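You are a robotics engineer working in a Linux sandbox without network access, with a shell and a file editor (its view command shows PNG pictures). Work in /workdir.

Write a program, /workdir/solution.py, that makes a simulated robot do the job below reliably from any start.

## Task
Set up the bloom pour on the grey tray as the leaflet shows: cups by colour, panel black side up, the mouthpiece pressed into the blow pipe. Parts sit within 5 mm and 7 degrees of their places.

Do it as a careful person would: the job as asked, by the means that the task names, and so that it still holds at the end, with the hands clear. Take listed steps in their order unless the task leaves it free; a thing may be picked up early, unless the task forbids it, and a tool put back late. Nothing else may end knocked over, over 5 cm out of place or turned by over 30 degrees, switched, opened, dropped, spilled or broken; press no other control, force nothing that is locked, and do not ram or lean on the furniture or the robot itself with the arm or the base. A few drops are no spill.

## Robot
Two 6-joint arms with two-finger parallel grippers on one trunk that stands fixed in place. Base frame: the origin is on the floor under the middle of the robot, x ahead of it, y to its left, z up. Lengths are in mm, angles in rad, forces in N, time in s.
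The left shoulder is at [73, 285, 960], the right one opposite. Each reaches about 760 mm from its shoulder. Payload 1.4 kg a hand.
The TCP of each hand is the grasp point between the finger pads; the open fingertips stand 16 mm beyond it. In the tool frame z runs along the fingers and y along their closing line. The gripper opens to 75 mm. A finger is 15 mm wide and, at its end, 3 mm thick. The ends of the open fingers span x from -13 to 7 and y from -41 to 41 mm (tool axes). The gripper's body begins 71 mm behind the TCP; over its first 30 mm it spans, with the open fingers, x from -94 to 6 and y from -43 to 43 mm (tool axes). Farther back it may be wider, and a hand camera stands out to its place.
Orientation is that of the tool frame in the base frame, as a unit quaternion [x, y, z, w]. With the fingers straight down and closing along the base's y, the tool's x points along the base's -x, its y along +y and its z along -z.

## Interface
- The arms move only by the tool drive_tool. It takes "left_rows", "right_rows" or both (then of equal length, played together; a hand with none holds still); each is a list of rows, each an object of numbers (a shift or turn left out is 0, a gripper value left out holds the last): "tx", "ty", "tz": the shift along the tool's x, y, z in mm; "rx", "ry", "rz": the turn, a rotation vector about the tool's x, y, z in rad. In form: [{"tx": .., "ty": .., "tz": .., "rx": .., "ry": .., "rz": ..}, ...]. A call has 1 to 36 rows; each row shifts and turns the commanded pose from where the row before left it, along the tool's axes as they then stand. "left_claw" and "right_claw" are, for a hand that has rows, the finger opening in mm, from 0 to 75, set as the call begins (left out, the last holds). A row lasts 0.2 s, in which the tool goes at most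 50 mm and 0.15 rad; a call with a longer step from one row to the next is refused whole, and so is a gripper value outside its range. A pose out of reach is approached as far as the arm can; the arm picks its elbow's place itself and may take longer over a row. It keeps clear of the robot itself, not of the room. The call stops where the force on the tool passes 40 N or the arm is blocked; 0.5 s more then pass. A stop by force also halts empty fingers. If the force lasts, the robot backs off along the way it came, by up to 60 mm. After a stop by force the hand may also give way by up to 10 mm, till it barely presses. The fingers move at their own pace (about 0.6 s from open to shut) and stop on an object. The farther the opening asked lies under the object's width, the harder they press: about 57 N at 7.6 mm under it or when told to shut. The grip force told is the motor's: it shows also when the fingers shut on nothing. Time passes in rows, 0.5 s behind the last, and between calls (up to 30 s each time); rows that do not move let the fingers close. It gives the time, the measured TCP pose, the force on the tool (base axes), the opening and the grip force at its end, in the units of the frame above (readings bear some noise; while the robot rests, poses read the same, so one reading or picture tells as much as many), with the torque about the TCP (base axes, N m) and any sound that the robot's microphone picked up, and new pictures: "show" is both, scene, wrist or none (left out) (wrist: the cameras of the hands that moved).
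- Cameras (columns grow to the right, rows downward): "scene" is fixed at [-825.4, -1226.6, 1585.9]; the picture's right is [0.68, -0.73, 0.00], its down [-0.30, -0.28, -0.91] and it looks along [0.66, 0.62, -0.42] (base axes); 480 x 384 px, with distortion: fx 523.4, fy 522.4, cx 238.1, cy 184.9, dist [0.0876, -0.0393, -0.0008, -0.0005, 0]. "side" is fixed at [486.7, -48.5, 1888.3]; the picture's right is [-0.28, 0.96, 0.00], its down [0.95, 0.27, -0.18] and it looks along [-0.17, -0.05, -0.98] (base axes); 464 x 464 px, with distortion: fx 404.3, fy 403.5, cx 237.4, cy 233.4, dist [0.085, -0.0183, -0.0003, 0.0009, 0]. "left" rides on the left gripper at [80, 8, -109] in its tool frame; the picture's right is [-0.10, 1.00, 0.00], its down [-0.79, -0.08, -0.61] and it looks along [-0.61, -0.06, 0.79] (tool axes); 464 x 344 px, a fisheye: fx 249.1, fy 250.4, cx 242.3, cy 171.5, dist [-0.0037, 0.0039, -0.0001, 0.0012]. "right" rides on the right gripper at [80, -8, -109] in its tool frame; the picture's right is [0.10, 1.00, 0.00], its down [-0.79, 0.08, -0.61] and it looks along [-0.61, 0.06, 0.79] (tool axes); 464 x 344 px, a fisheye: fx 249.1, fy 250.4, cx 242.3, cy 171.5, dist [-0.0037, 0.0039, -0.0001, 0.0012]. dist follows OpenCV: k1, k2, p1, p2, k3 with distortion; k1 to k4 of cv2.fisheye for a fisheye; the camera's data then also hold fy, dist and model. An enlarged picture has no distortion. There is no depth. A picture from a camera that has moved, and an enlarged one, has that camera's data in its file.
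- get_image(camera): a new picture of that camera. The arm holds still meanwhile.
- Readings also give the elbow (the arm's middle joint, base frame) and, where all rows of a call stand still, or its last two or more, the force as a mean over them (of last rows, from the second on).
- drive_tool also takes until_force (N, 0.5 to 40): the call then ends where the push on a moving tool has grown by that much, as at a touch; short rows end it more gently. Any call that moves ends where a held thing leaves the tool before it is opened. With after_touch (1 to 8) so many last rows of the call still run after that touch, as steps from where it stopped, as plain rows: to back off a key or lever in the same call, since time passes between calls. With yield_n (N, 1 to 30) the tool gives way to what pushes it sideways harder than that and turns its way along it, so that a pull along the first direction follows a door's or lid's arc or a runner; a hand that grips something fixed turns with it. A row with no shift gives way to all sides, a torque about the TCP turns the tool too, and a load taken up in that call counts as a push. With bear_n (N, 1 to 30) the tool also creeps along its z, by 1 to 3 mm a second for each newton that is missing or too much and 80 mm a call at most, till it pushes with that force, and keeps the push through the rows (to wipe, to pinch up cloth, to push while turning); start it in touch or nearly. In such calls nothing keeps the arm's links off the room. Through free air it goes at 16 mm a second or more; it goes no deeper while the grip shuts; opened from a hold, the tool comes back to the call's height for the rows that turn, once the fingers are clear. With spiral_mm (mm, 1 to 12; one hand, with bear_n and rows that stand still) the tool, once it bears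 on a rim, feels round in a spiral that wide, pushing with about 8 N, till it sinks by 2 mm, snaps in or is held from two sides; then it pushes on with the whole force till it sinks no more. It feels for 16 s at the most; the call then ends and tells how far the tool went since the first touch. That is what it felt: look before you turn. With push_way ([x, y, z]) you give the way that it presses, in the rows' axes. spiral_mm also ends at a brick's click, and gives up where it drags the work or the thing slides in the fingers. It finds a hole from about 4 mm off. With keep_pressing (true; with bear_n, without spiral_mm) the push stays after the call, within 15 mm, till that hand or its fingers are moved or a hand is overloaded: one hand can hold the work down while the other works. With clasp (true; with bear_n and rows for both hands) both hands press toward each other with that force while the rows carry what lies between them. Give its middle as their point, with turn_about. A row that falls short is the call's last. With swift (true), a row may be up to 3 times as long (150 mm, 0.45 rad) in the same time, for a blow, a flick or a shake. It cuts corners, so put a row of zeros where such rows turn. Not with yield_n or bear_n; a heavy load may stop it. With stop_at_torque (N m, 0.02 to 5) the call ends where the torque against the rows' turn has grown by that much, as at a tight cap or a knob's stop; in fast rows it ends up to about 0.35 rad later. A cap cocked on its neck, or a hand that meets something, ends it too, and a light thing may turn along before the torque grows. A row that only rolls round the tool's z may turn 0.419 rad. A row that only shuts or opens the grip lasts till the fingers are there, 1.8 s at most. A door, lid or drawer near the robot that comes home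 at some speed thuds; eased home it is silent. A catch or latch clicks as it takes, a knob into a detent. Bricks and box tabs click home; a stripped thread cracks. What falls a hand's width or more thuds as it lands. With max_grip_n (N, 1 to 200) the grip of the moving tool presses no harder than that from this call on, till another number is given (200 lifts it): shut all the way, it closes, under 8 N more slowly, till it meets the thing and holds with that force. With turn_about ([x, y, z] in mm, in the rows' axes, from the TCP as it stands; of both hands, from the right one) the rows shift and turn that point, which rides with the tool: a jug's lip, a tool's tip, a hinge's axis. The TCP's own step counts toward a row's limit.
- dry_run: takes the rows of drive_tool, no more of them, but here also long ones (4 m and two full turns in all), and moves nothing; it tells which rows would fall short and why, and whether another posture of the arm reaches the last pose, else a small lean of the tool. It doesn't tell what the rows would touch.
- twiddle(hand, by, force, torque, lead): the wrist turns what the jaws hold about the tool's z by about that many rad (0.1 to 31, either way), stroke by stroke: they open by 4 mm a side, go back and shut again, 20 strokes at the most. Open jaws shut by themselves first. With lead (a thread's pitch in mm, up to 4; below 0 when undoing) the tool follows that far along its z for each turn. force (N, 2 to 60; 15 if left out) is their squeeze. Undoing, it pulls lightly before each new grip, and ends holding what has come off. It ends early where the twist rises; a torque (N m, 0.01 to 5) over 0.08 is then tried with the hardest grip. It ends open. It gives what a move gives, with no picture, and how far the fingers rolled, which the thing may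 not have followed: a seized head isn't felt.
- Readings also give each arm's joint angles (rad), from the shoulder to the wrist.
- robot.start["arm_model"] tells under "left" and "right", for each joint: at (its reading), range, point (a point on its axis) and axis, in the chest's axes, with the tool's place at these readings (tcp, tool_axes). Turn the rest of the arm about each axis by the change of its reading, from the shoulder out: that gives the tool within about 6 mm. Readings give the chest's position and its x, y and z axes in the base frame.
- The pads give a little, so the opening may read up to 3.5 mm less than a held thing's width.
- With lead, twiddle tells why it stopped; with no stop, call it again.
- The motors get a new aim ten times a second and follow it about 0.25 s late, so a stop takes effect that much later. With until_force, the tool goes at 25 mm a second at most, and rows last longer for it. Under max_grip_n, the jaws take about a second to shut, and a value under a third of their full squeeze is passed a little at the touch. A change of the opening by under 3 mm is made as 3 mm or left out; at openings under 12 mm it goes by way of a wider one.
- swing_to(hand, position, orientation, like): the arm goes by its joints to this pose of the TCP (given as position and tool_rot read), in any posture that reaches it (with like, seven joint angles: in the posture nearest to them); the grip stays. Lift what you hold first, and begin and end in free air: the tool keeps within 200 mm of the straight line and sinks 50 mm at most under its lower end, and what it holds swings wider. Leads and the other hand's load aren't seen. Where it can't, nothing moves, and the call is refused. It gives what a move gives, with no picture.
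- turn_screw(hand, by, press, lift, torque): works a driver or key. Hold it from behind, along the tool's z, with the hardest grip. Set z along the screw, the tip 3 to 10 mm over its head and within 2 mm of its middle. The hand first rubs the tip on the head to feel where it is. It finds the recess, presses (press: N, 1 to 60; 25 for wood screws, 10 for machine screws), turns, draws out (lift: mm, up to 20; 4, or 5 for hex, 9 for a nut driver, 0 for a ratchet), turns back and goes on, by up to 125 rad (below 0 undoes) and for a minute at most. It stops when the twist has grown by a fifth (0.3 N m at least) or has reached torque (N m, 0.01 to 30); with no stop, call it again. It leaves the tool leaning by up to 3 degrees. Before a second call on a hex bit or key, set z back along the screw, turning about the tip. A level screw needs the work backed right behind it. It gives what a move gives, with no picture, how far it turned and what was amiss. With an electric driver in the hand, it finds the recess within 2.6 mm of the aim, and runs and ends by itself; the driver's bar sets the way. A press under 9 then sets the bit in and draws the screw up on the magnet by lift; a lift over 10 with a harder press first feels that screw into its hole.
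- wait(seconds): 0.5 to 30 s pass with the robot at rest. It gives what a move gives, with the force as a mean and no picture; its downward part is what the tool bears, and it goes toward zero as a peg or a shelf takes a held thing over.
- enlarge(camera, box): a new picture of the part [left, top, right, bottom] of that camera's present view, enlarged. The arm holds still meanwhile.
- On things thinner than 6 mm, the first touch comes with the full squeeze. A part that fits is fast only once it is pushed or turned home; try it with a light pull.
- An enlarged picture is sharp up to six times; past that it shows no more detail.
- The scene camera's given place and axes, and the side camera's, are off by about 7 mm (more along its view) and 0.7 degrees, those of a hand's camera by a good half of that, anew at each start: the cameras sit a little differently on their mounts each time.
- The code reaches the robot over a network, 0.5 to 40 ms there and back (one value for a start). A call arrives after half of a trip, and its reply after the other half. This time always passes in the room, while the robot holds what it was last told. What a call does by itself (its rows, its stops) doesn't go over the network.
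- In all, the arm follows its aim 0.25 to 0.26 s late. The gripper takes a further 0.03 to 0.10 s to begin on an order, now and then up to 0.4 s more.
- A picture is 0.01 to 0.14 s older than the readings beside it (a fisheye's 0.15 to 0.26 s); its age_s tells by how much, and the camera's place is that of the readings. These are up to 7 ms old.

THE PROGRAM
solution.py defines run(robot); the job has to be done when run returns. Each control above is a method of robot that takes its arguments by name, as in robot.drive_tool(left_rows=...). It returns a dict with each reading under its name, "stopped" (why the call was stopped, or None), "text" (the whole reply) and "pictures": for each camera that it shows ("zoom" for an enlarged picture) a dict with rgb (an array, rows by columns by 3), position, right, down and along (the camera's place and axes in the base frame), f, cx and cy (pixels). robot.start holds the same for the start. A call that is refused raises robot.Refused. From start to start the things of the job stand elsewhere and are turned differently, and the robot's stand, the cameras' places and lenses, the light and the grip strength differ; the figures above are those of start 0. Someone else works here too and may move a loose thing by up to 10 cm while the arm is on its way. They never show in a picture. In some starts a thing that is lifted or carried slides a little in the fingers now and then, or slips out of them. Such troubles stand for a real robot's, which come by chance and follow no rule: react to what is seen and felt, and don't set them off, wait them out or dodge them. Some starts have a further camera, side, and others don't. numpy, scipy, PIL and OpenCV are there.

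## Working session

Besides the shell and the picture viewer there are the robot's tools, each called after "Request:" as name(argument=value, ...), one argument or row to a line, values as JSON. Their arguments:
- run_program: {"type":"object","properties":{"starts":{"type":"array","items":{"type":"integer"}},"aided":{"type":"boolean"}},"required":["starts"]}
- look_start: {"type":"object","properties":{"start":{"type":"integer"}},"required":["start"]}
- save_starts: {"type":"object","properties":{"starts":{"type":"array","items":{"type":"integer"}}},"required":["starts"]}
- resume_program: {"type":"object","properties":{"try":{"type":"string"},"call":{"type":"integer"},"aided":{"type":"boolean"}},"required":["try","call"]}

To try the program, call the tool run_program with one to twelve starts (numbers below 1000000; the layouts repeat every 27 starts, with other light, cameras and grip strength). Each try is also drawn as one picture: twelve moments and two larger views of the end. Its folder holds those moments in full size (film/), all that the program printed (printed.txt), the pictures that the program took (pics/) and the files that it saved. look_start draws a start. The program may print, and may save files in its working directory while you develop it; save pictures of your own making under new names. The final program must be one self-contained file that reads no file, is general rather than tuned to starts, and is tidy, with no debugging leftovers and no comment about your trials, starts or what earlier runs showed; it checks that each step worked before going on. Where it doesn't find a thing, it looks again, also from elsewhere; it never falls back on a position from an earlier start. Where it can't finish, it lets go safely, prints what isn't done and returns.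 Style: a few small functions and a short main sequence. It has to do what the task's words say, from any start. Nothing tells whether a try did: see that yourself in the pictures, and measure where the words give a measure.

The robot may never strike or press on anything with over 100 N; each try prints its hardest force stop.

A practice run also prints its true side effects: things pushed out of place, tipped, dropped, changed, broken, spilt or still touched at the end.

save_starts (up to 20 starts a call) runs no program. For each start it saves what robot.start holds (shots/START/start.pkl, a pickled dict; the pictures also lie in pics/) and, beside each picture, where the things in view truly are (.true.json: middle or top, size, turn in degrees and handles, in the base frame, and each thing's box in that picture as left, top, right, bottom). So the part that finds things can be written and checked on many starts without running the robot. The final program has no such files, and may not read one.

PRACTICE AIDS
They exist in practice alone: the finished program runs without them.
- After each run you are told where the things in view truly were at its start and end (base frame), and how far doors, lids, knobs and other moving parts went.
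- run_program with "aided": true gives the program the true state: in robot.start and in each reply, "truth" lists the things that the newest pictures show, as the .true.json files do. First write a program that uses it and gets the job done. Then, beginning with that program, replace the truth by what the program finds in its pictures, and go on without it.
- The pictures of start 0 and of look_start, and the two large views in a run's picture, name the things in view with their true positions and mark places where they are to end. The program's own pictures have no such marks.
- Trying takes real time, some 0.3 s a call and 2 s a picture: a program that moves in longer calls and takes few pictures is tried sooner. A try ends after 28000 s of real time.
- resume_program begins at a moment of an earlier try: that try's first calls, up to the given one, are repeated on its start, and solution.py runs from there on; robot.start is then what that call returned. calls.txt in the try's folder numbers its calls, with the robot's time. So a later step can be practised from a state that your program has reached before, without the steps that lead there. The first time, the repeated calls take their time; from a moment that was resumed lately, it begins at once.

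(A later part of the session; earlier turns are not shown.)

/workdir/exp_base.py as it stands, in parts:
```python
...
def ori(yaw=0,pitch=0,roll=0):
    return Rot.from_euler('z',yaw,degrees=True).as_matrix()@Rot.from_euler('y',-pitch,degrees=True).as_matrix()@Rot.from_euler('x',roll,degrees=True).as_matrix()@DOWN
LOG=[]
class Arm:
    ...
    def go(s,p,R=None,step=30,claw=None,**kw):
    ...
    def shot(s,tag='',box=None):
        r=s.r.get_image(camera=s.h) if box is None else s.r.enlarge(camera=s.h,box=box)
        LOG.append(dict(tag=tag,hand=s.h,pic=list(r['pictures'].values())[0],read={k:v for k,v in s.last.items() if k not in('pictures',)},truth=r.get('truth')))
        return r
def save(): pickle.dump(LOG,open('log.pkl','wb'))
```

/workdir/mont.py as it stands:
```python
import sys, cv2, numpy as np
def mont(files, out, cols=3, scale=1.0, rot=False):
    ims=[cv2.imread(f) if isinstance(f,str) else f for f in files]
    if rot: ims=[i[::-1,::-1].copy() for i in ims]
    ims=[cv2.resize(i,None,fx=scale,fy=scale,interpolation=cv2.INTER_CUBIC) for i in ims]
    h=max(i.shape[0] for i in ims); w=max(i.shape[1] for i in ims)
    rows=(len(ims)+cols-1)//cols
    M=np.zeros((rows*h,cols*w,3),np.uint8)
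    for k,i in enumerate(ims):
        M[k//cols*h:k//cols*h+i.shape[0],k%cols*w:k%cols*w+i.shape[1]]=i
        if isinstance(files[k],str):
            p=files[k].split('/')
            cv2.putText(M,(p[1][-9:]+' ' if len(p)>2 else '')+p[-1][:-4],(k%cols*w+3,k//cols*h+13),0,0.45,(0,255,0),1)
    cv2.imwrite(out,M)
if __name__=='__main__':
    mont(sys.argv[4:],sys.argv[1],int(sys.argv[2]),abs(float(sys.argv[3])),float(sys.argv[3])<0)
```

```bash
cd /workdir; R=runs/004_start0; ls $R $R/pics; head -75 $R/printed.txt; python3 mont.py v/a.png 4 1 $R/pics/00[1-9]*.png
```

```text
runs/004_start0:
calls.txt
film
film.png
log.pkl
pics
printed.txt
solution.py

runs/004_start0/pics:
000_left.json
000_left.png
000_right.json
000_right.png
000_scene.json
000_scene.png
000_side.json
000_side.png
008_right.json
008_right.png
010_right.json
010_right.png
067_right.json
067_right.png
069_right.json
069_right.png
070_zoom.json
070_zoom.png
071_zoom.json
071_zoom.png
074_right.json
074_right.png
078_right.json
078_right.png
/workdir/runs/004_start0 ['.link', 'solution.py', 'printed.txt', 'pics']
left cmd [ 300.  300. 1000.] off [ -1.   -1.9 -10.3] rot [0.69 0.92 1.83] F [-0.6, -0.6, -4.2] None
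time_s: 2.5
left_position: [299.0, 298.1, 989.7]
left_tool_rot: [-0.016, 1.0, 0.006, -0.008]
left_force: [-0.6, -0.6, -4.2]
left_wrist_torque: [0.0, -0.05, 0.05]
left_finger_gap: 75.0
left_grasp_force: 0.2
left_joint angles: [0.009, 0.056, 0.0, 1.733, 1.368, 1.583, 0.04]
left_elbow: [94.9, 300.1, 1224.0]
right_position: [237.1, -594.0, 945.7]
right_tool_rot: [0.005, 1.0, 0.0, -0.007]
right_force: [0.4, -0.4, 1.0]
right_wrist_torque: [-0.01, 0.03, -0.01]
right_finger_gap: 75.0
right_grasp_force: 0.1
right_joint angles: [-0.922, 0.384, 0.0, 1.506, 1.26, 1.583, -0.911]
right_elbow: [132.2, -395.1, 1204.8]
left joints allow a turn about the tool's z of: [2.094, -2.094]
chest position: [0.0, 0.1, 960.0]
chest axes: [[1.0, 0.0, 0.0], [0.0, 1.0, 0.0], [0.0, 0.0, 1.0]]
right cmd [ 220. -400.  980.] off [ 5.8 -7.4 -0.2] rot [-0.34 -0.46  1.49] F [3.1, -2.0, 1.0] None
right cmd [ 300. -250.  960.] off [-5.6 -2.9  0.9] rot [0.46 0.69 1.49] F [-3.6, -0.6, -1.9] None
right cmd [ 300. -250.  960.] off [-5.3 -0.7  0.8] rot [0.46 0.57 0.34] F [-4.3, -1.5, -1.6] None
right cmd [ 300. -250.  960.] off [-5.2 -0.7  0.8] rot [0.46 0.57 0.34] F [-3.8, -1.5, -1.3] None
right cmd [ 300. -250.  960.] off [-5.1 -0.6  0.9] rot [0.46 0.57 0.34] F [-3.7, -1.6, -0.8] None
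taken
right cmd [330. -50. 900.] off [-3.2 -2.4  2.8] rot [0.92 0.23 1.03] F [-4.6, -3.9, -0.6] None
right cmd [331.5 -50.  900. ] off [-2.5  0.   3.1] rot [1.03 0.   0.34] F [-5.5, -5.1, -1.2] None
right cmd [333. -50. 900.] off [-2.9  0.2  3.2] rot [1.03 0.   0.34] F [-5.1, -4.0, -1.6] None
right cmd [334.5 -50.  900. ] off [-2.3  1.3  3.7] rot [ 1.03 -0.11  0.34] F [-7.0, -3.8, -2.3] None
right cmd [336. -50. 900.] off [-3.7  1.1  3.4] rot [0.92 0.   0.34] F [-6.4, -4.6, -1.8] None
right cmd [337.5 -50.  900. ] off [-3.9  1.6  3.3] rot [0.92 0.   0.23] F [-5.4, -5.1, -0.4] None
right cmd [339. -50. 900.] off [-3.7  1.9  3.5] rot [ 1.03 -0.11  0.23] F [-5.2, -3.6, -2.3] None
right cmd [340.5 -50.  900. ] off [-4.6  1.2  2.6] rot [0.92 0.   0.  ] F [-6.6, -4.8, -1.9] None
right cmd [342. -50. 900.] off [-3.1  1.8  3.4] rot [ 1.03 -0.11 -0.23] F [-5.9, -4.3, -1.6] None
right cmd [340.5 -50.  900. ] off [-1.3  1.8  3.6] rot [ 1.03 -0.11 -0.23] F [-4.0, -2.4, -0.6] None
right cmd [339. -50. 900.] off [0.  2.2 3.7] rot [ 1.03 -0.11 -0.23] F [-2.4, -2.3, -0.4] None
right cmd [337.5 -50.  900. ] off [1.1 2.8 4. ] rot [ 1.03 -0.23 -0.11] F [-0.1, -0.3, 0.6] None
right cmd [336. -50. 900.] off [2.5 3.1 4.1] rot [ 1.03 -0.23 -0.11] F [1.7, 0.7, 1.5] None
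right cmd [334.5 -50.  900. ] off [1.6 1.8 1.9] rot [0.69 0.23 0.  ] F [2.8, 1.7, 0.9] None
right cmd [333. -50. 900.] off [ 0.9  0.2 -0.2] rot [0.34 0.69 0.  ] F [3.1, 2.2, 1.3] None
right cmd [331.5 -50.  900. ] off [ 1.  -0.4 -1.5] rot [0.23 0.92 0.  ] F [3.8, 2.5, 1.9] None
right cmd [330. -50. 900.] off [ 2.2  0.1 -1.4] rot [0.23 0.92 0.11] F [5.2, 2.6, 0.3] None
right cmd [330.  -48.5 900. ] off [ 0.9 -0.3 -1.6] rot [0.23 0.92 0.34] F [3.8, 1.0, 0.5] None
right cmd [330. -47. 900.] off [ 0.4 -1.3 -1.7] rot [0.23 0.92 0.34] F [2.7, -0.4, 0.2] None
right cmd [330.  -45.5 900. ] off [-0.8 -1.3 -1.7] rot [0.23 0.92 0.34] F [0.2, -0.7, -0.1] None
right cmd [330. -44. 900.] off [-1.4 -2.3 -1.6] rot [0.23 0.92 0.34] F [-1.7, -2.0, -0.3] None
right cmd [330.  -42.5 900. ] off [-1.9 -3.2 -1.7] rot [0.23 0.92 0.34] F [-1.7, -1.8, -1.5] None
right cmd [330. -41. 900.] off [-2.8 -3.  -1.4] rot [0.23 0.92 0.34] F [-4.2, -4.4, -2.2] None
right cmd [330.  -39.5 900. ] off [-2.8 -3.6 -1.1] rot [0.34 0.8  0.23] F [-4.0, -3.2, -1.8] None
right cmd [330. -38. 900.] off [-2.6 -3.9 -0.6] rot [0.46 0.69 0.23] F [-4.2, -3.9, -0.5] None
right cmd [330.  -39.5 900. ] off [-2.  -1.5  0.3] rot [0.46 0.46 0.23] F [-3.3, -3.3, -1.7] None
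right cmd [330. -41. 900.] off [-1.6  0.   0.3] rot [0.57 0.46 0.23] F [-2.1, -2.7, -0.6] None
right cmd [330.  -42.5 900. ] off [-1.1  1.3  0.5] rot [0.57 0.34 0.11] F [0.6, 0.1, 1.1] None
right cmd [330. -44. 900.] off [-0.4  2.1  0.2] rot [0.57 0.34 0.  ] F [0.8, 1.1, 0.1] None
right cmd [330.  -45.5 900. ] off [-0.1  3.3  0.3] rot [0.57 0.34 0.  ] F [2.9, 1.6, 1.4] None
right cmd [330. -47. 900.] off [-0.7  3.7 -0.3] rot [0.46 0.57 0.  ] F [2.8, 3.0, 1.1] None
right cmd [330.  -48.5 900. ] off [-2.4  2.5 -2.9] rot [ 0.11  1.03 -0.23] F [4.2, 4.0, 0.8] None
right cmd [330. -50. 900.] off [-1.6  3.3 -2.7] rot [ 0.11  1.03 -0.34] F [3.1, 3.2, 1.2] None
right cmd [330.  -50.  901.5] off [-1.7  3.1 -4.1] rot [ 0.11  1.03 -0.34] F [3.6, 3.1, 0.5] None
right cmd [330. -50. 903.] off [-1.9  2.9 -5.4] rot [ 0.    1.15 -0.34] F [2.3, 2.0, 0.0] None
right cmd [330.  -50.  904.5] off [-2.   2.6 -7. ] rot [ 0.    1.15 -0.34] F [3.0, 2.1, -0.4] None
right cmd [330. -50. 906.] off [-2.4  2.3 -8.4] rot [-0.11  1.15 -0.34] F [0.6, 1.6, -1.2] None
right cmd [330.  -50.  907.5] off [-3.1  1.6 -9.2] rot [-0.23  1.38 -0.34] F [0.7, 1.5, -1.4] None
right cmd [330. -50. 909.] off [ -4.3   0.7 -10.8] rot [-0.46  1.6  -0.34] F [-0.7, -0.8, -2.7] None
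right cmd [330.  -50.  910.5] off [ -5.    0.  -11.8] rot [-0.57  1.83 -0.23] F [-1.2, 0.7, -3.0] None
right cmd [330. -50. 912.] off [ -5.1  -0.3 -12. ] rot [-0.57  1.95 -0.23] F [-1.1, -0.2, -2.7] None
right cmd [330.  -50.  910.5] off [ -5.1  -0.3 -10.4] rot [-0.69  1.95 -0.23] F [0.0, 0.3, -1.6] None
right cmd [330. -50. 909.] off [-4.9 -0.2 -8.9] rot [-0.57  1.83 -0.23] F [1.4, 1.3, -2.0] None
right cmd [330.  -50.  907.5] off [-4.7 -0.1 -7.4] rot [-0.57  1.83 -0.23] F [1.4, 1.8, -1.1] None
right cmd [330. -50. 906.] off [-4.5  0.3 -6.4] rot [-0.46  1.72 -0.34] F [1.0, 1.1, 0.0] None
right cmd [330.  -50.  904.5] off [-3.4  1.  -5. ] rot [-0.23  1.49 -0.34] F [2.6, 3.5, -0.5] None
right cmd [330. -50. 903.] off [-2.3  2.  -3.7] rot [-0.11  1.26 -0.34] F [3.5, 4.2, 0.3] None
```

View /workdir/v/a.png

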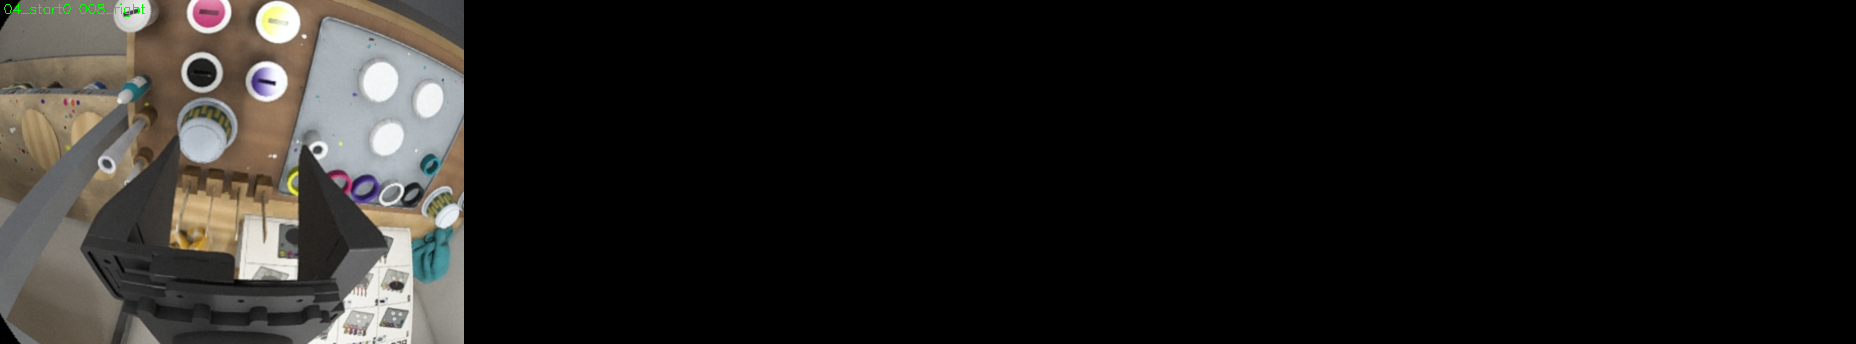

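```bash
cd /workdir; R=runs/004_start0; python3 mont.py v/a.png 3 1.2 $R/pics/0[1-9]*.png; cat $R/pics/070_zoom.json $R/pics/071_zoom.json $R/pics/069_right.json
```

```text
{"position": [338.5, -7.1, 1019.3], "right": [-0.0855, 0.9958, -0.0332], "down": [0.5589, 0.0756, 0.8258], "along": [0.8248, 0.0521, -0.563], "f": 108.2, "cx": 231.8, "cy": 231.8, "age_s": 0.186}{"position": [338.5, -7.1, 1019.0], "right": [-0.0856, 0.9958, -0.0336], "down": [0.5588, 0.0759, 0.8258], "along": [0.8248, 0.0519, -0.5629], "f": 381.1, "cx": 237.2, "cy": 354.4, "age_s": 0.173}{"position": [338.5, -7.1, 1019.3], "right": [-0.0855, 0.9958, -0.0332], "down": [0.5589, 0.0756, 0.8258], "along": [0.8248, 0.0521, -0.563], "f": 249.1, "cx": 242.3, "cy": 171.5, "fy": 250.4, "dist": [-0.0037, 0.0039, -0.0001, 0.0012], "model": "fisheye", "age_s": 0.186}
```

View /workdir/v/a.png

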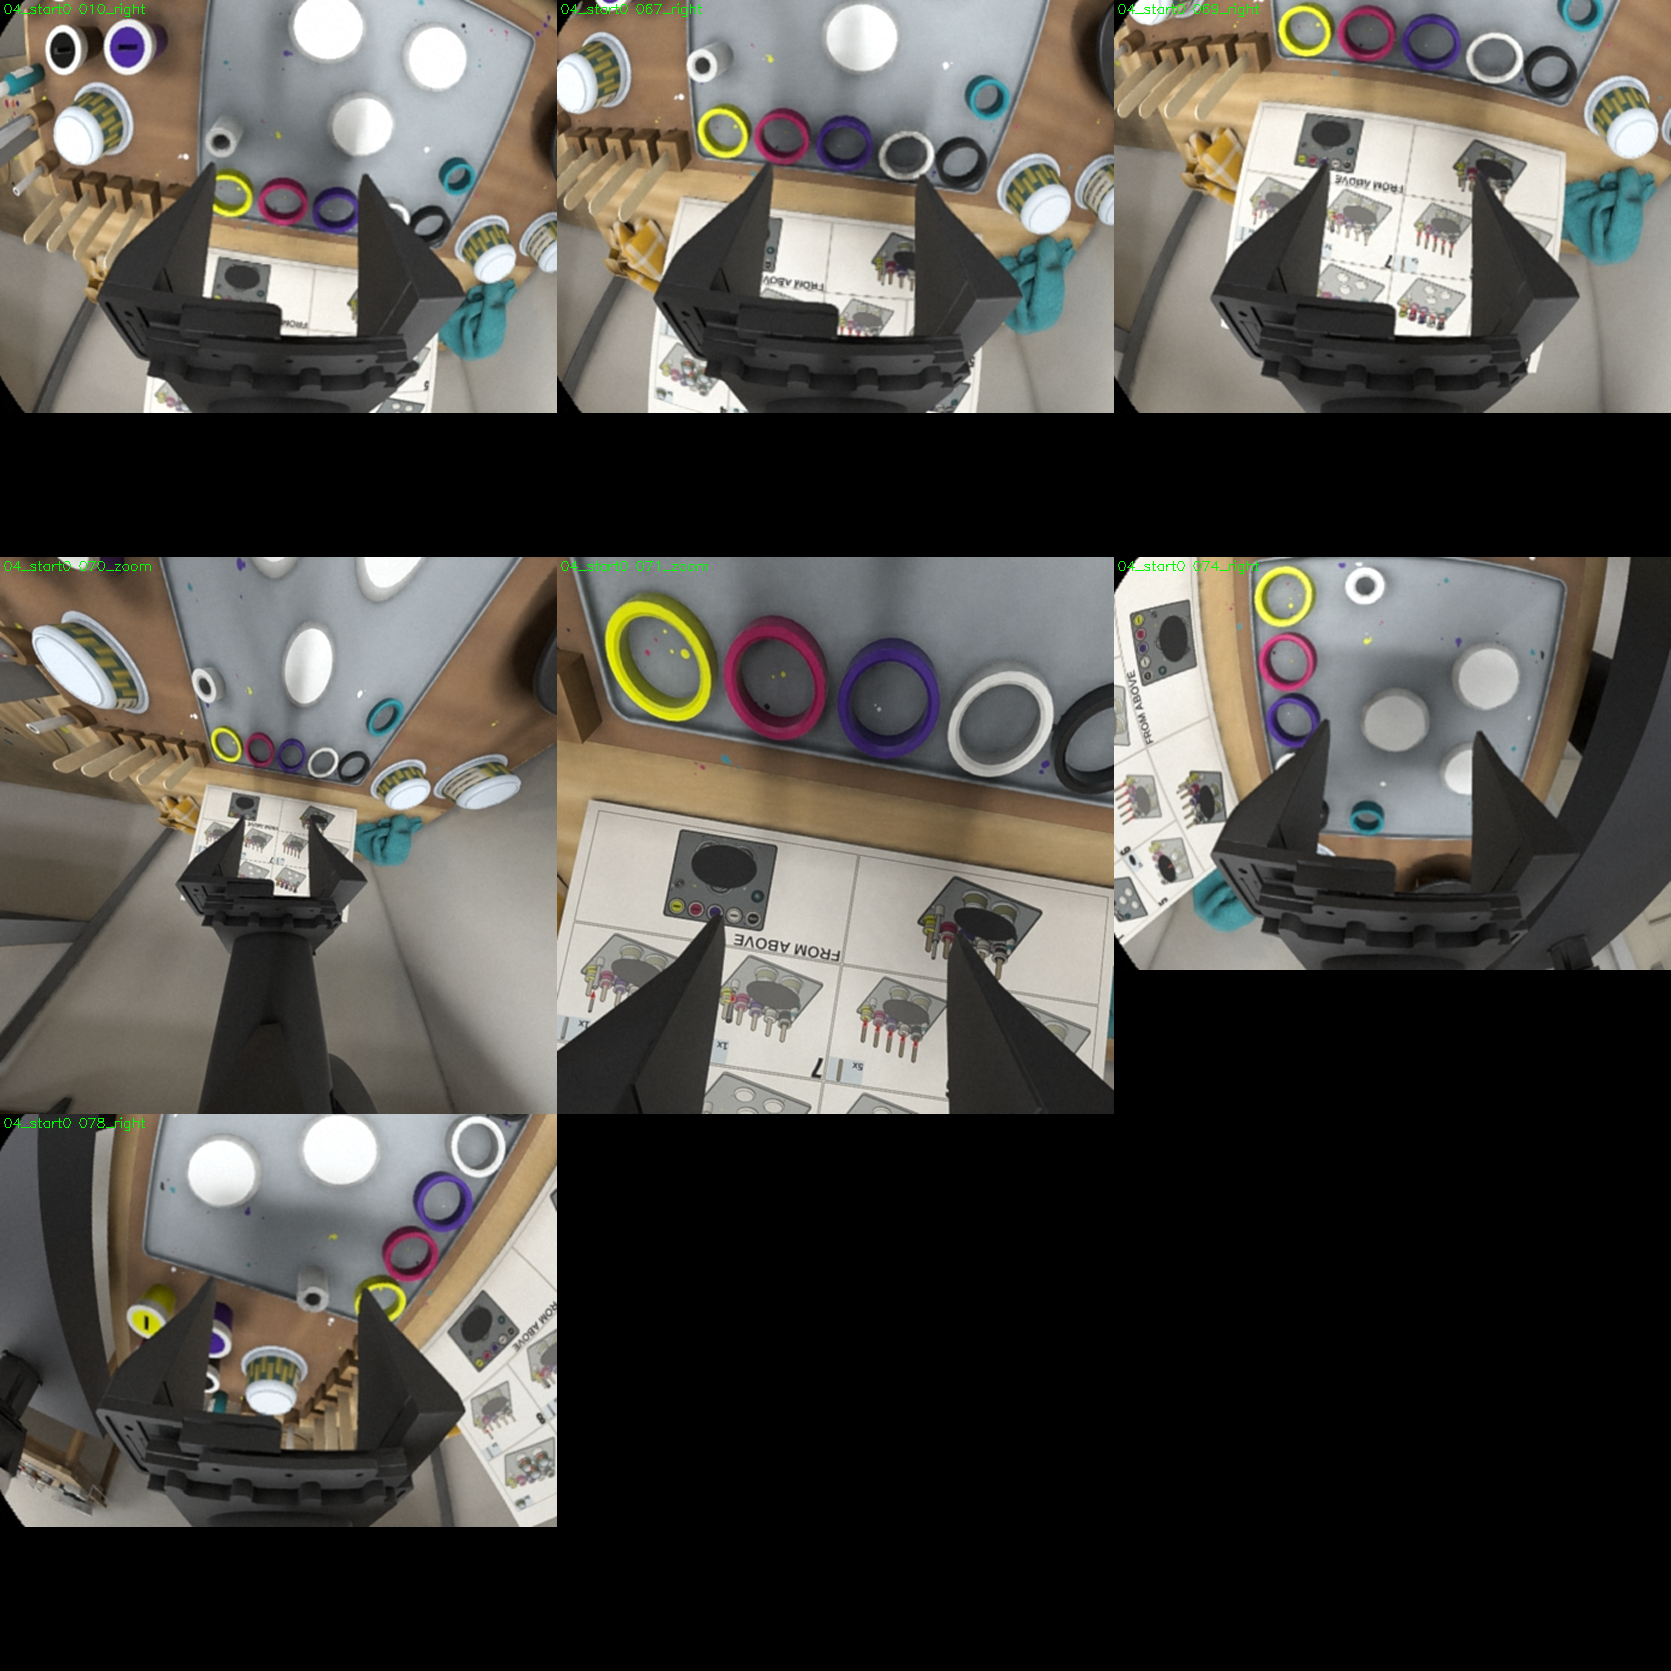

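```bash
cd /workdir; cat >> exp_base.py <<'E'
def proj(pic,P):
    d=np.array(P,float)-pic['position']
    x,y,z=d@pic['right'],d@pic['down'],d@pic['along']
    if pic.get('model')=='fisheye':
        r=np.hypot(x,y); k=np.arctan2(r,z)/r
    else: k=1/z
    return np.array([pic['cx']+pic['f']*x*k,pic['cy']+pic['f']*y*k])
def fixed(robot,cam,P,half,tag):
    pic=robot.start['pictures'][cam]; u=proj(pic,P)
    H,W=pic['rgb'].shape[:2]
    r=robot.enlarge(camera=cam,box=[float(max(0,u[0]-half)),float(max(0,u[1]-half)),float(min(W,u[0]+half)),float(min(H,u[1]+half))])
    LOG.append(dict(tag=tag,hand=cam,pic=r['pictures']['zoom']))
def zoom(a,P,half,tag):
    pic=[l for l in LOG if l['hand']==a.h and l['pic'].get('model')=='fisheye'][-1]['pic']; u=proj(pic,P)
    u=np.clip(u,[half,half],[464-half,344-half])
    a.shot(tag,[float(x) for x in (*(u-half),*(u+half))])
E
cat exp_base.py > solution.py; cat >> solution.py <<'E'
def run(robot):
    R=Arm(robot,'right'); L=Arm(robot,'left')
    L.go([200,330,1000],ori()); L.go([150,480,1000],ori(30))
    for x in (250,350,450):
        for y in (-360,-230,-90,10,110,240,350):
            if abs(y)<130 or x>200: fixed(robot,'side',[x,y,740],38,'side')
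    L.go([200,330,1000],ori())
    R.go([220,-400,980],ori()); R.go([300,-250,960],ori())
    rng=np.random.default_rng(0)
    for k in range(24):
        R.go([rng.uniform(300,450),rng.uniform(-120,100),rng.uniform(830,980)],ori(rng.uniform(-30,90),rng.uniform(-20,10),rng.uniform(-10,10)))
        R.go(R.cp); R.shot('tray')
        if k%2==0: zoom(R,[420,0,735],110,'trayz')
    R.go([480,-80,900],ori(0,10)); R.go(R.cp); R.shot('leaf'); 
    for y in (-80,90): zoom(R,[580,y,780],45,'leafz')
    zoom(R,[580,-80,780],30,'leafz')
    R.go([480,0,1000],ori(0,30)); R.go(R.cp); R.shot('leaf'); R.shot('leafz',[130,30,350,250])
    R.go([350,-100,960],ori()); R.go([250,-330,1000],ori())
    for k in range(16):
        L.go([rng.uniform(300,450),rng.uniform(-80,150),rng.uniform(850,980)],ori(rng.uniform(-90,30),rng.uniform(-20,10),rng.uniform(-10,10)))
        L.go(L.cp); L.shot('tray')
    save()
E
```

```text
(no output)
```

Request:
run_program(
  starts=[0],
)

```text
start 0: the program ran to its end; ended at 129 s after 170 calls; force stops 1, the hardest at 40 N; side effects: none; picture: runs/005_start0/film.png
truly, at the start (base frame, mm): stand pot middle [472.0, 236.0, 759.0], turned -101.0 degrees; stand pot middle [442.0, 362.0, 759.0], turned 180.0 degrees; primed oval panel middle [267.0, 302.0, 787.0], turned -90.0 degrees; mixing stick middle [483.0, -195.0, 794.0], turned 0.0 degrees; lidded black paint cup middle [292.0, -308.0, 754.0], turned -90.0 degrees; lidded white paint cup middle [220.0, -404.0, 754.0], turned -76.0 degrees; stand pot middle [387.0, -300.0, 759.0], turned -80.0 degrees; lidded pink paint cup middle [217.0, -308.0, 754.0], turned -90.0 degrees; mixing stick middle [483.0, -318.0, 794.0], turned 0.0 degrees; mixing stick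 middle [483.0, -236.0, 794.0], turned 0.0 degrees; lidded yellow paint cup middle [217.0, -228.0, 754.0], turned -90.0 degrees; mixing stick middle [483.0, -359.0, 794.0], turned 0.0 degrees; lidded purple paint cup middle [292.0, -228.0, 754.0], turned -90.0 degrees; activator bottle middle [326.0, -403.0, 771.0], turned -24.0 degrees; short blow pipe middle [377.0, -395.0, 802.0], turned 180.0 degrees; mixing stick middle [483.0, -277.0, 794.0], turned 0.0 degrees
truly, at the end (base frame, mm): stand pot middle [484.0, 325.0, 759.0], turned -103.0 degrees; stand pot middle [430.0, 399.0, 759.0], turned -163.0 degrees; primed oval panel middle [267.0, 302.0, 787.0], turned -90.0 degrees; mixing stick middle [483.0, -195.0, 794.0], turned 0.0 degrees; lidded black paint cup middle [292.0, -308.0, 754.0], turned -90.0 degrees; lidded white paint cup middle [220.0, -404.0, 754.0], turned -76.0 degrees; stand pot middle [387.0, -300.0, 759.0], turned -80.0 degrees; lidded pink paint cup middle [217.0, -308.0, 754.0], turned -90.0 degrees; mixing stick middle [483.0, -318.0, 794.0], turned 0.0 degrees; mixing stick middle [483.0, -236.0, 794.0], turned 0.0 degrees; lidded yellow paint cup middle [217.0, -228.0, 754.0], turned -90.0 degrees; mixing stick middle [483.0, -359.0, 794.0], turned 0.0 degrees; lidded purple paint cup middle [291.0, -227.0, 754.0], turned -90.0 degrees; activator bottle middle [326.0, -403.0, 771.0], turned -24.0 degrees; short blow pipe middle [377.0, -395.0, 802.0], turned 180.0 degrees; mixing stick middle [483.0, -277.0, 794.0], turned 0.0 degrees
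] F [3.7, -6.1, -1.3] None
left cmd [432.01 106.84 936.83] off [-170.41 -211.24  -90.63] rot [-3.63  2.13 21.92] F [-0.5, 1.1, -2.4] None
left cmd [432.01 106.84 936.83] off [-171.01 -203.64  -90.23] rot [-1.82  1.49 21.72] F [-0.1, 2.2, -2.5] None
left cmd [429.11 -23.16 868.36] off [-125.21 -179.44  -46.76] rot [-2.09 -1.13 30.27] F [-1.8, 5.4, 1.1] None
left cmd [429.11 -23.16 868.36] off [-127.91 -175.84  -47.16] rot [-1.35 -0.9  29.32] F [-1.4, 4.2, 0.5] None
left cmd [359.33 129.36 922.98] off [-174.13 -238.46  -73.48] rot [ 0.27 -2.93 31.07] F [5.0, -6.9, -0.5] None
left cmd [359.33 129.36 922.98] off [-174.53 -238.86  -73.88] rot [ 0.07 -2.78 31.1 ] F [5.6, -7.6, -0.1] None
left cmd [378.52 -59.54 977.65] off [-165.82 -103.16  -97.45] rot [-7.05 -7.25 31.99] F [-5.4, 10.2, -2.2] None
left cmd [378.52 -59.54 977.65] off [-168.22  -98.96  -96.35] rot [-6.03 -6.85 31.88] F [-6.0, 10.6, -2.1] None
left cmd [446.74  55.67 891.56] off [-236.44  -76.37 -115.86] rot [-2.06 -3.97 33.34] F [1.4, -4.5, -3.7] None
left cmd [446.74  55.67 891.56] off [-231.44  -81.77 -115.96] rot [-3.89 -4.79 31.73] F [2.3, -4.7, -1.4] None
left cmd [386.65  58.52 975.12] off [-178.35  -84.92 -192.92] rot [-13.84   1.45  43.59] F [-0.2, 0.7, -3.9] None
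left cmd [386.65  58.52 975.12] off [-178.65  -83.02 -192.42] rot [-13.34   1.32  43.6 ] F [0.7, 1.8, -2.9] None
left cmd [326.58   9.26 858.18] off [-115.88  -64.46  -92.48] rot [-10.05 -15.98  -8.51] F [-3.7, 7.2, 3.0] None
left cmd [326.58   9.26 858.18] off [-115.68  -65.06  -92.48] rot [ -9.97 -15.86  -8.05] F [-3.8, 7.9, 5.4] None
left cmd [431.03  28.63 968.64] off [-148.83  -67.83  -84.34] rot [-12.37 -13.65  -6.68] F [2.7, -4.7, 0.8] None
left cmd [431.03  28.63 968.64] off [-148.23  -66.13  -85.04] rot [-12.13 -13.88  -6.76] F [1.5, -4.7, 0.6] None
left cmd [311.03 -63.82 962.95] off [-140.03  -44.98  -92.35] rot [-13.41 -16.91  -5.98] F [-1.8, 6.1, -0.1] None
left cmd [311.03 -63.82 962.95] off [-141.33  -42.88  -93.05] rot [-12.91 -16.73  -5.88] F [-2.0, 6.9, -0.7] None
left cmd [401.06  -6.86 942.41] off [-231.36  -99.94  -72.41] rot [-26.71  -7.99  13.38] F [-1.8, 6.0, -0.9] None
left cmd [401.06  -6.86 942.41] off [-231.46 -100.04  -72.41] rot [-26.71  -7.99  13.38] F [-1.9, 6.8, -1.6] None
left cmd [313.91  53.11 875.64] off [-144.31 -160.11   -5.54] rot [-26.35 -17.14 -27.62] F [-1.7, 7.4, -0.6] None
left cmd [313.91  53.11 875.64] off [-144.31 -160.21   -5.54] rot [-26.35 -17.14 -27.62] F [-1.0, 7.5, -1.5] None
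```

```bash
cd /workdir; R=runs/005_start0; cut -c1-200 $R/printed.txt | sed -n '1,9p;50,68p'; grep -v "None$" $R/printed.txt | cut -c1-400; python3 - <<'E'
import pickle,cv2
from mont import mont
L=pickle.load(open('runs/005_start0/log.pkl','rb'))
mont([l['pic']['rgb'][::-1,::-1,::-1].copy() for l in L if l['tag']=='leafz'],'v/a.png',2,1.5)
E
```

```text
left cmd [ 200.  330. 1000.] off [ 5.8 -1.3 -2.8] rot [ 0.8  -0.8   2.41] F [2.9, -0.5, 0.1] None
left cmd [ 150.  480. 1000.] off [  35.9 -103.4   -0.5] rot [ -0.33  -0.57 -24.04] F [2.1, -2.9, 0.9] stopped in row 5 (left hand): the arm was blocked (forearm on something outside); the commanded po
left cmd [ 200.  330. 1000.] off [ -29.8 -105.6   -3.3] rot [ -0.46   0.81 -22.96] F [-2.3, 1.5, -3.5] None
right cmd [ 220. -400.  980.] off [ 5.5 -7.8  0.1] rot [-0.34 -0.46  1.49] F [2.9, -1.6, 1.7] None
right cmd [ 300. -250.  960.] off [-6.3 -1.3 -0.7] rot [0.46 0.8  1.38] F [-3.4, 0.1, -1.2] None
right cmd [395.54 -60.65 836.15] off [-9.14 -5.75  3.25] rot [-0.4   0.99  1.88] F [-4.3, -2.6, -0.2] None
right cmd [395.54 -60.65 836.15] off [-7.04 -2.95  3.45] rot [-0.02  0.75  0.47] F [-5.3, -3.9, 0.9] None
right cmd [391.    40.49 911.54] off [-1.4   0.21  4.86] rot [ 1.6   0.11 -1.94] F [-5.7, -8.9, -2.5] None
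right cmd [391.    40.49 911.54] off [-0.9  -0.69  5.06] rot [ 0.98  0.1  -0.45] F [-5.3, -6.8, -1.8] None
right cmd [421.46   3.3  873.26] off [  1.04 -36.8  -17.66] rot [ -4.05 -12.32  19.31] F [5.2, 5.9, 0.5] None
right cmd [421.46   3.3  873.26] off [  1.24 -35.4  -17.86] rot [ -3.89 -12.67  19.8 ] F [5.9, 4.8, 0.0] None
right cmd [443.86 -38.73 912.89] off [  4.74 -16.87 -11.39] rot [ -2.28 -13.    19.12] F [5.0, 4.4, 0.8] None
right cmd [443.86 -38.73 912.89] off [  6.14 -18.67 -10.89] rot [ -2.88 -12.96  20.16] F [5.5, 4.3, -0.4] None
right cmd [480. -80. 900.] off [ 20.5 -11.8  16.8] rot [ -4.59 -15.02  21.9 ] F [-7.7, -3.8, -2.0] None
right cmd [480. -80. 900.] off [ 19.1 -11.4  15.8] rot [ -4.14 -14.62  20.75] F [-8.3, -4.6, -1.6] None
right cmd [ 480.    0. 1000.] off [-32.2 -12.6  -9.4] rot [ -3.92 -11.64  21.79] F [4.4, 4.9, 2.2] None
right cmd [ 480.    0. 1000.] off [-31.1 -12.8  -7.9] rot [ -4.17 -12.37  21.37] F [5.2, 4.0, 2.6] None
right cmd [ 350. -100.  960.] off [ 31.3 -50.5 -22.5] rot [ -4.39 -14.9   19.17] F [5.3, 4.0, 0.8] None
right cmd [ 250. -330. 1000.] off [ 98.  -72.3 -26.1] rot [ -4.27 -13.15  18.34] F [-1.2, 0.5, -2.7] None
left cmd [360.98 129.29 855.6 ] off [-109.38 -157.69    3.5 ] rot [ -2.    -1.42 -22.98] F [-2.7, 3.6, -1.0] None
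left cmd [360.98 129.29 855.6 ] off [-111.48 -155.39    5.2 ] rot [ -1.09  -0.69 -22.44] F [-4.3, 6.9, -0.6] None
left cmd [301.49   3.96 860.22] off [-107.29  -86.16    3.68] rot [ -0.97  -3.59 -12.71] F [-4.2, 8.7, -0.7] None
left cmd [301.49   3.96 860.22] off [-109.49  -84.36    4.38] rot [ -0.36  -3.18 -12.88] F [-4.3, 7.9, -1.1] None
left cmd [441.57 -50.83 962.42] off [-236.27  -46.07  -82.12] rot [ 1.78 -3.95 49.45] F [-5.5, 10.2, -0.5] None
left cmd [441.57 -50.83 962.42] off [-237.27  -41.17  -82.22] rot [ 3.13 -3.85 48.04] F [-5.2, 11.3, -2.6] None
left cmd [373.33 144.59 950.84] off [-178.33 -225.99  -83.04] rot [-1.54  1.23 20.19] F [4.0, -8.3, 0.3] None
left cmd [373.33 144.59 950.84] off [-178.13 -227.69  -84.04] rot [-1.9   1.01 20.32] F [5.0, -9.5, -0.3] None
left cmd [432.2   37.46 894.76] off [-153.9  -201.16  -85.26] rot [-0.94  0.99 18.08] F [4.1, -8.2, -1.2] None
left cmd [ 150.  480. 1000.] off [  35.9 -103.4   -0.5] rot [ -0.33  -0.57 -24.04] F [2.1, -2.9, 0.9] stopped in row 5 (left hand): the arm was blocked (forearm on something outside); the commanded pose is now the measured one
right cmd [439.11  92.94 832.21] off [  9.69 -54.04 -51.41] rot [-3.72 -6.79  5.39] F [-0.4, -0.6, -0.1] stopped in row 1 (right hand): the force on the tool passed its limit at 40 N (the readings are from after the stop); the commanded pose is now the measured one
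```

View /workdir/v/a.png

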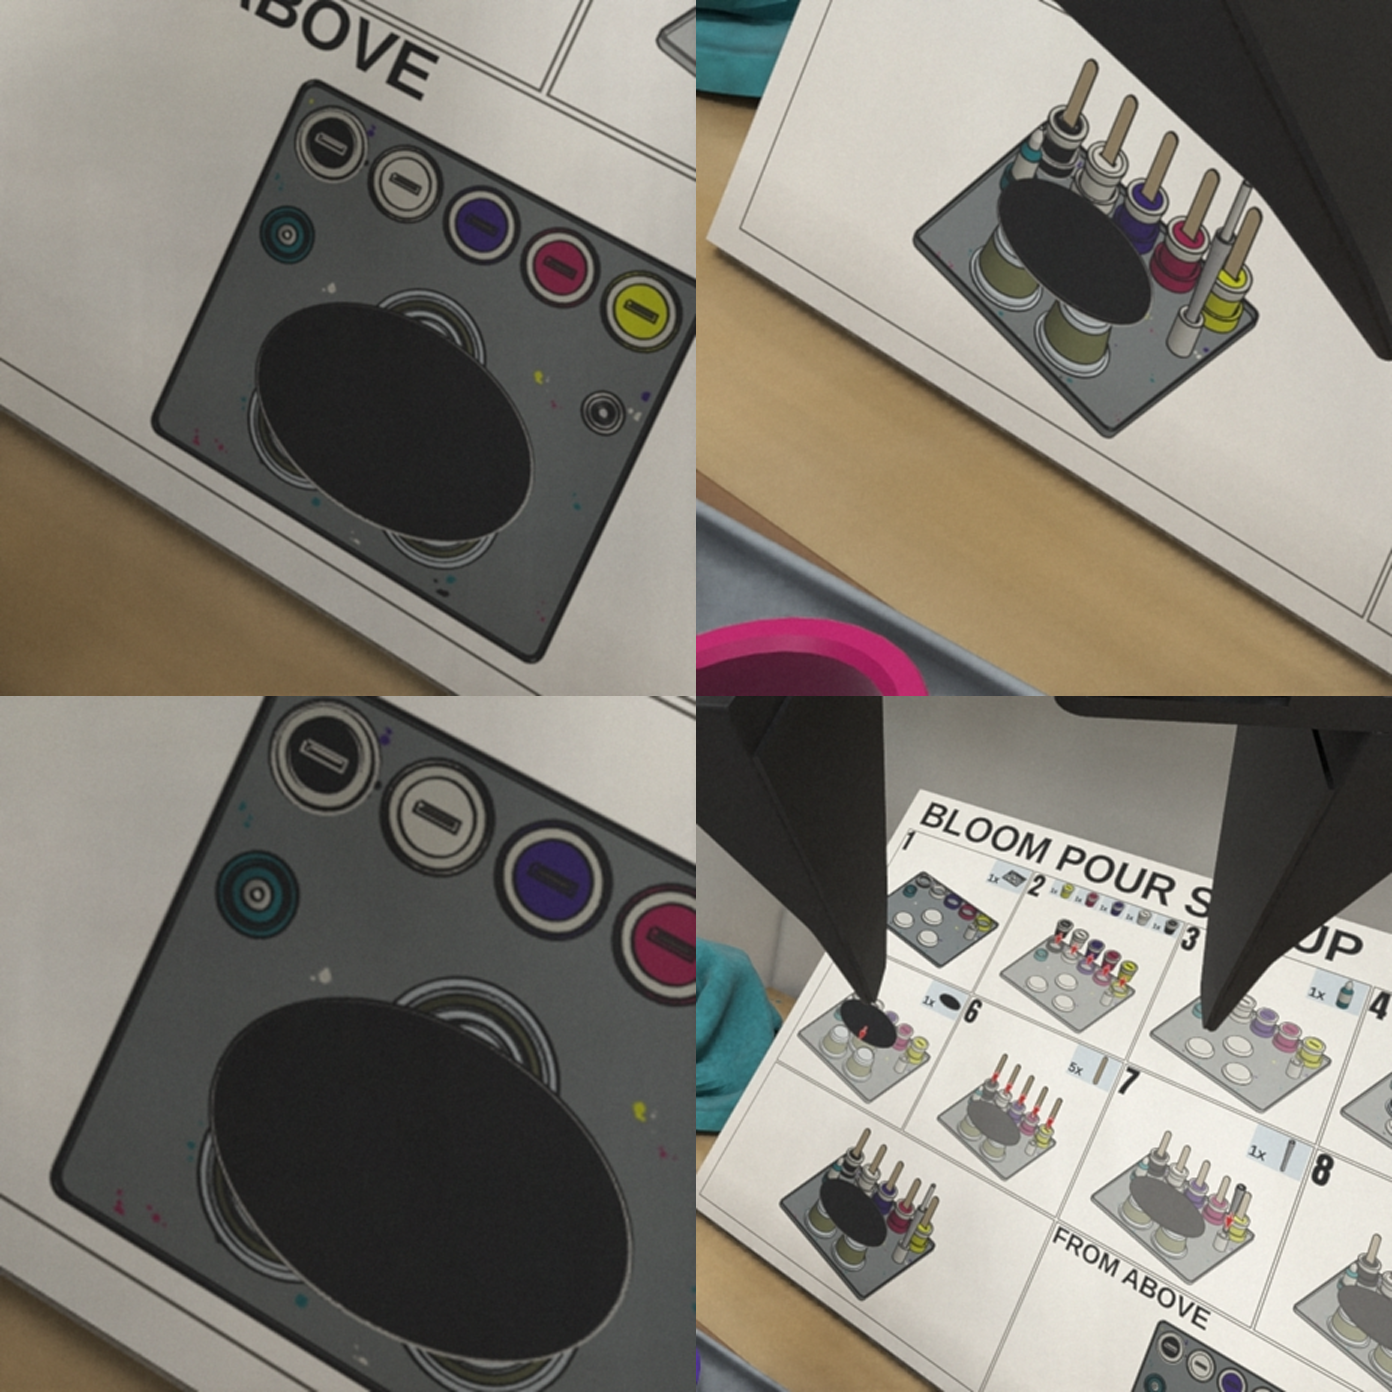

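```bash
cd /workdir; R=runs/005_start0; cut -c1-150 $R/printed.txt | grep -B5 -A2 "40 N\|force on"; python3 - <<'E'
import pickle,cv2
L=pickle.load(open('runs/005_start0/log.pkl','rb'))
for i,l in enumerate(L):
    if l['tag']=='tray' and l['hand']=='right' and i<45: print(i,l['read']['right_position'],l['read']['right_joint angles'],l['read']['time_s'])
E
ls $R/film
```

```text
right cmd [442.34 -18.79 943.66] off [  46.16  -28.31 -108.06] rot [ 5.64 -8.25  4.75] F [-11.0, -5.2, -1.4] None
right cmd [442.34 -18.79 943.66] off [  53.06  -25.11 -114.26] rot [ 6.24 -9.53  5.19] F [-10.7, -5.1, -2.5] None
right cmd [362.2   41.59 936.67] off [  20.5   -37.19 -126.67] rot [ 5.35 -3.07  3.89] F [4.0, 5.3, -1.4] None
right cmd [362.2   41.59 936.67] off [  20.9   -37.59 -126.87] rot [ 5.07 -2.91  4.87] F [4.7, 5.7, -2.0] None
right cmd [439.11  92.94 832.21] off [ 18.89 -45.14 -31.51] rot [-1.48 -9.14  5.34] F [-8.1, -6.4, 18.2] None
right cmd [439.11  92.94 832.21] off [  9.69 -54.04 -51.41] rot [-3.72 -6.79  5.39] F [-0.4, -0.6, -0.1] stopped in row 1 (right hand): the force on t
right cmd [322.31  93.98 963.49] off [  9.89 -49.88 -75.19] rot [ 0.69 -7.17  7.2 ] F [5.3, 8.0, 1.4] None
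right cmd [322.31  93.98 963.49] off [  9.29 -51.28 -68.69] rot [ 0.36 -7.73  6.56] F [4.2, 6.8, 1.5] None
21 [388.5, -63.6, 839.6] [0.524, 0.56, 0.0, 1.674, 0.756, 1.552, 1.002] 12.9
23 [390.1, 39.8, 916.6] [0.881, 0.848, 0.0, 0.874, 1.25, 1.665, -0.545] 18.2
24 [431.1, -113.0, 930.8] [0.431, 0.658, 0.0, 1.133, 1.274, 1.627, 0.571] 22.9
26 [347.8, -29.3, 836.5] [0.66, 0.634, 0.0, 1.567, 0.897, 1.553, 0.911] 25.4
27 [392.4, -30.0, 950.3] [0.71, 0.792, 0.0, 0.829, 1.471, 1.527, -0.454] 29.6
29 [391.2, -33.1, 830.0] [0.695, 0.955, 0.0, 1.038, 1.208, 1.623, 0.04] 32.1
30 [420.5, 20.0, 864.3] [0.712, 1.121, 0.0, 0.564, 1.395, 1.618, 0.351] 34.1
32 [421.4, -113.2, 774.7] [0.609, 1.045, 0.0, 1.148, 1.162, 1.698, -0.834] 37.8
33 [334.5, -18.2, 835.9] [0.799, 0.742, 0.0, 1.384, 1.061, 1.738, 0.695] 42.0
35 [389.7, -158.2, 788.6] [0.595, 0.75, 0.0, 1.653, 0.84, 1.817, -0.681] 45.8
36 [393.6, -168.4, 778.1] [0.454, 0.96, 0.0, 1.321, 1.134, 1.637, -0.398] 48.3
38 [333.4, -73.1, 792.7] [0.628, 0.771, 0.0, 1.55, 0.983, 1.621, 0.789] 51.7
39 [388.0, 12.6, 806.0] [0.681, 1.012, 0.0, 1.026, 1.082, 1.401, 0.202] 54.4
41 [495.4, -43.9, 829.4] [0.503, 1.243, 0.0, 0.461, 1.323, 1.456, -0.106] 56.6
42 [383.1, 4.0, 809.8] [0.848, 1.204, 0.0, 0.675, 1.438, 1.66, -0.644] 59.9
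44 [448.8, 38.9, 780.8] [0.737, 1.354, 0.0, 0.422, 1.281, 1.47, -0.658] 62.6
00_0s.png
01_12s.png
02_23s.png
03_34s.png
04_48s.png
05_59s.png
06_70s.png
07_81s.png
08_93s.png
09_104s.png
10_118s.png
11_129s.png
```

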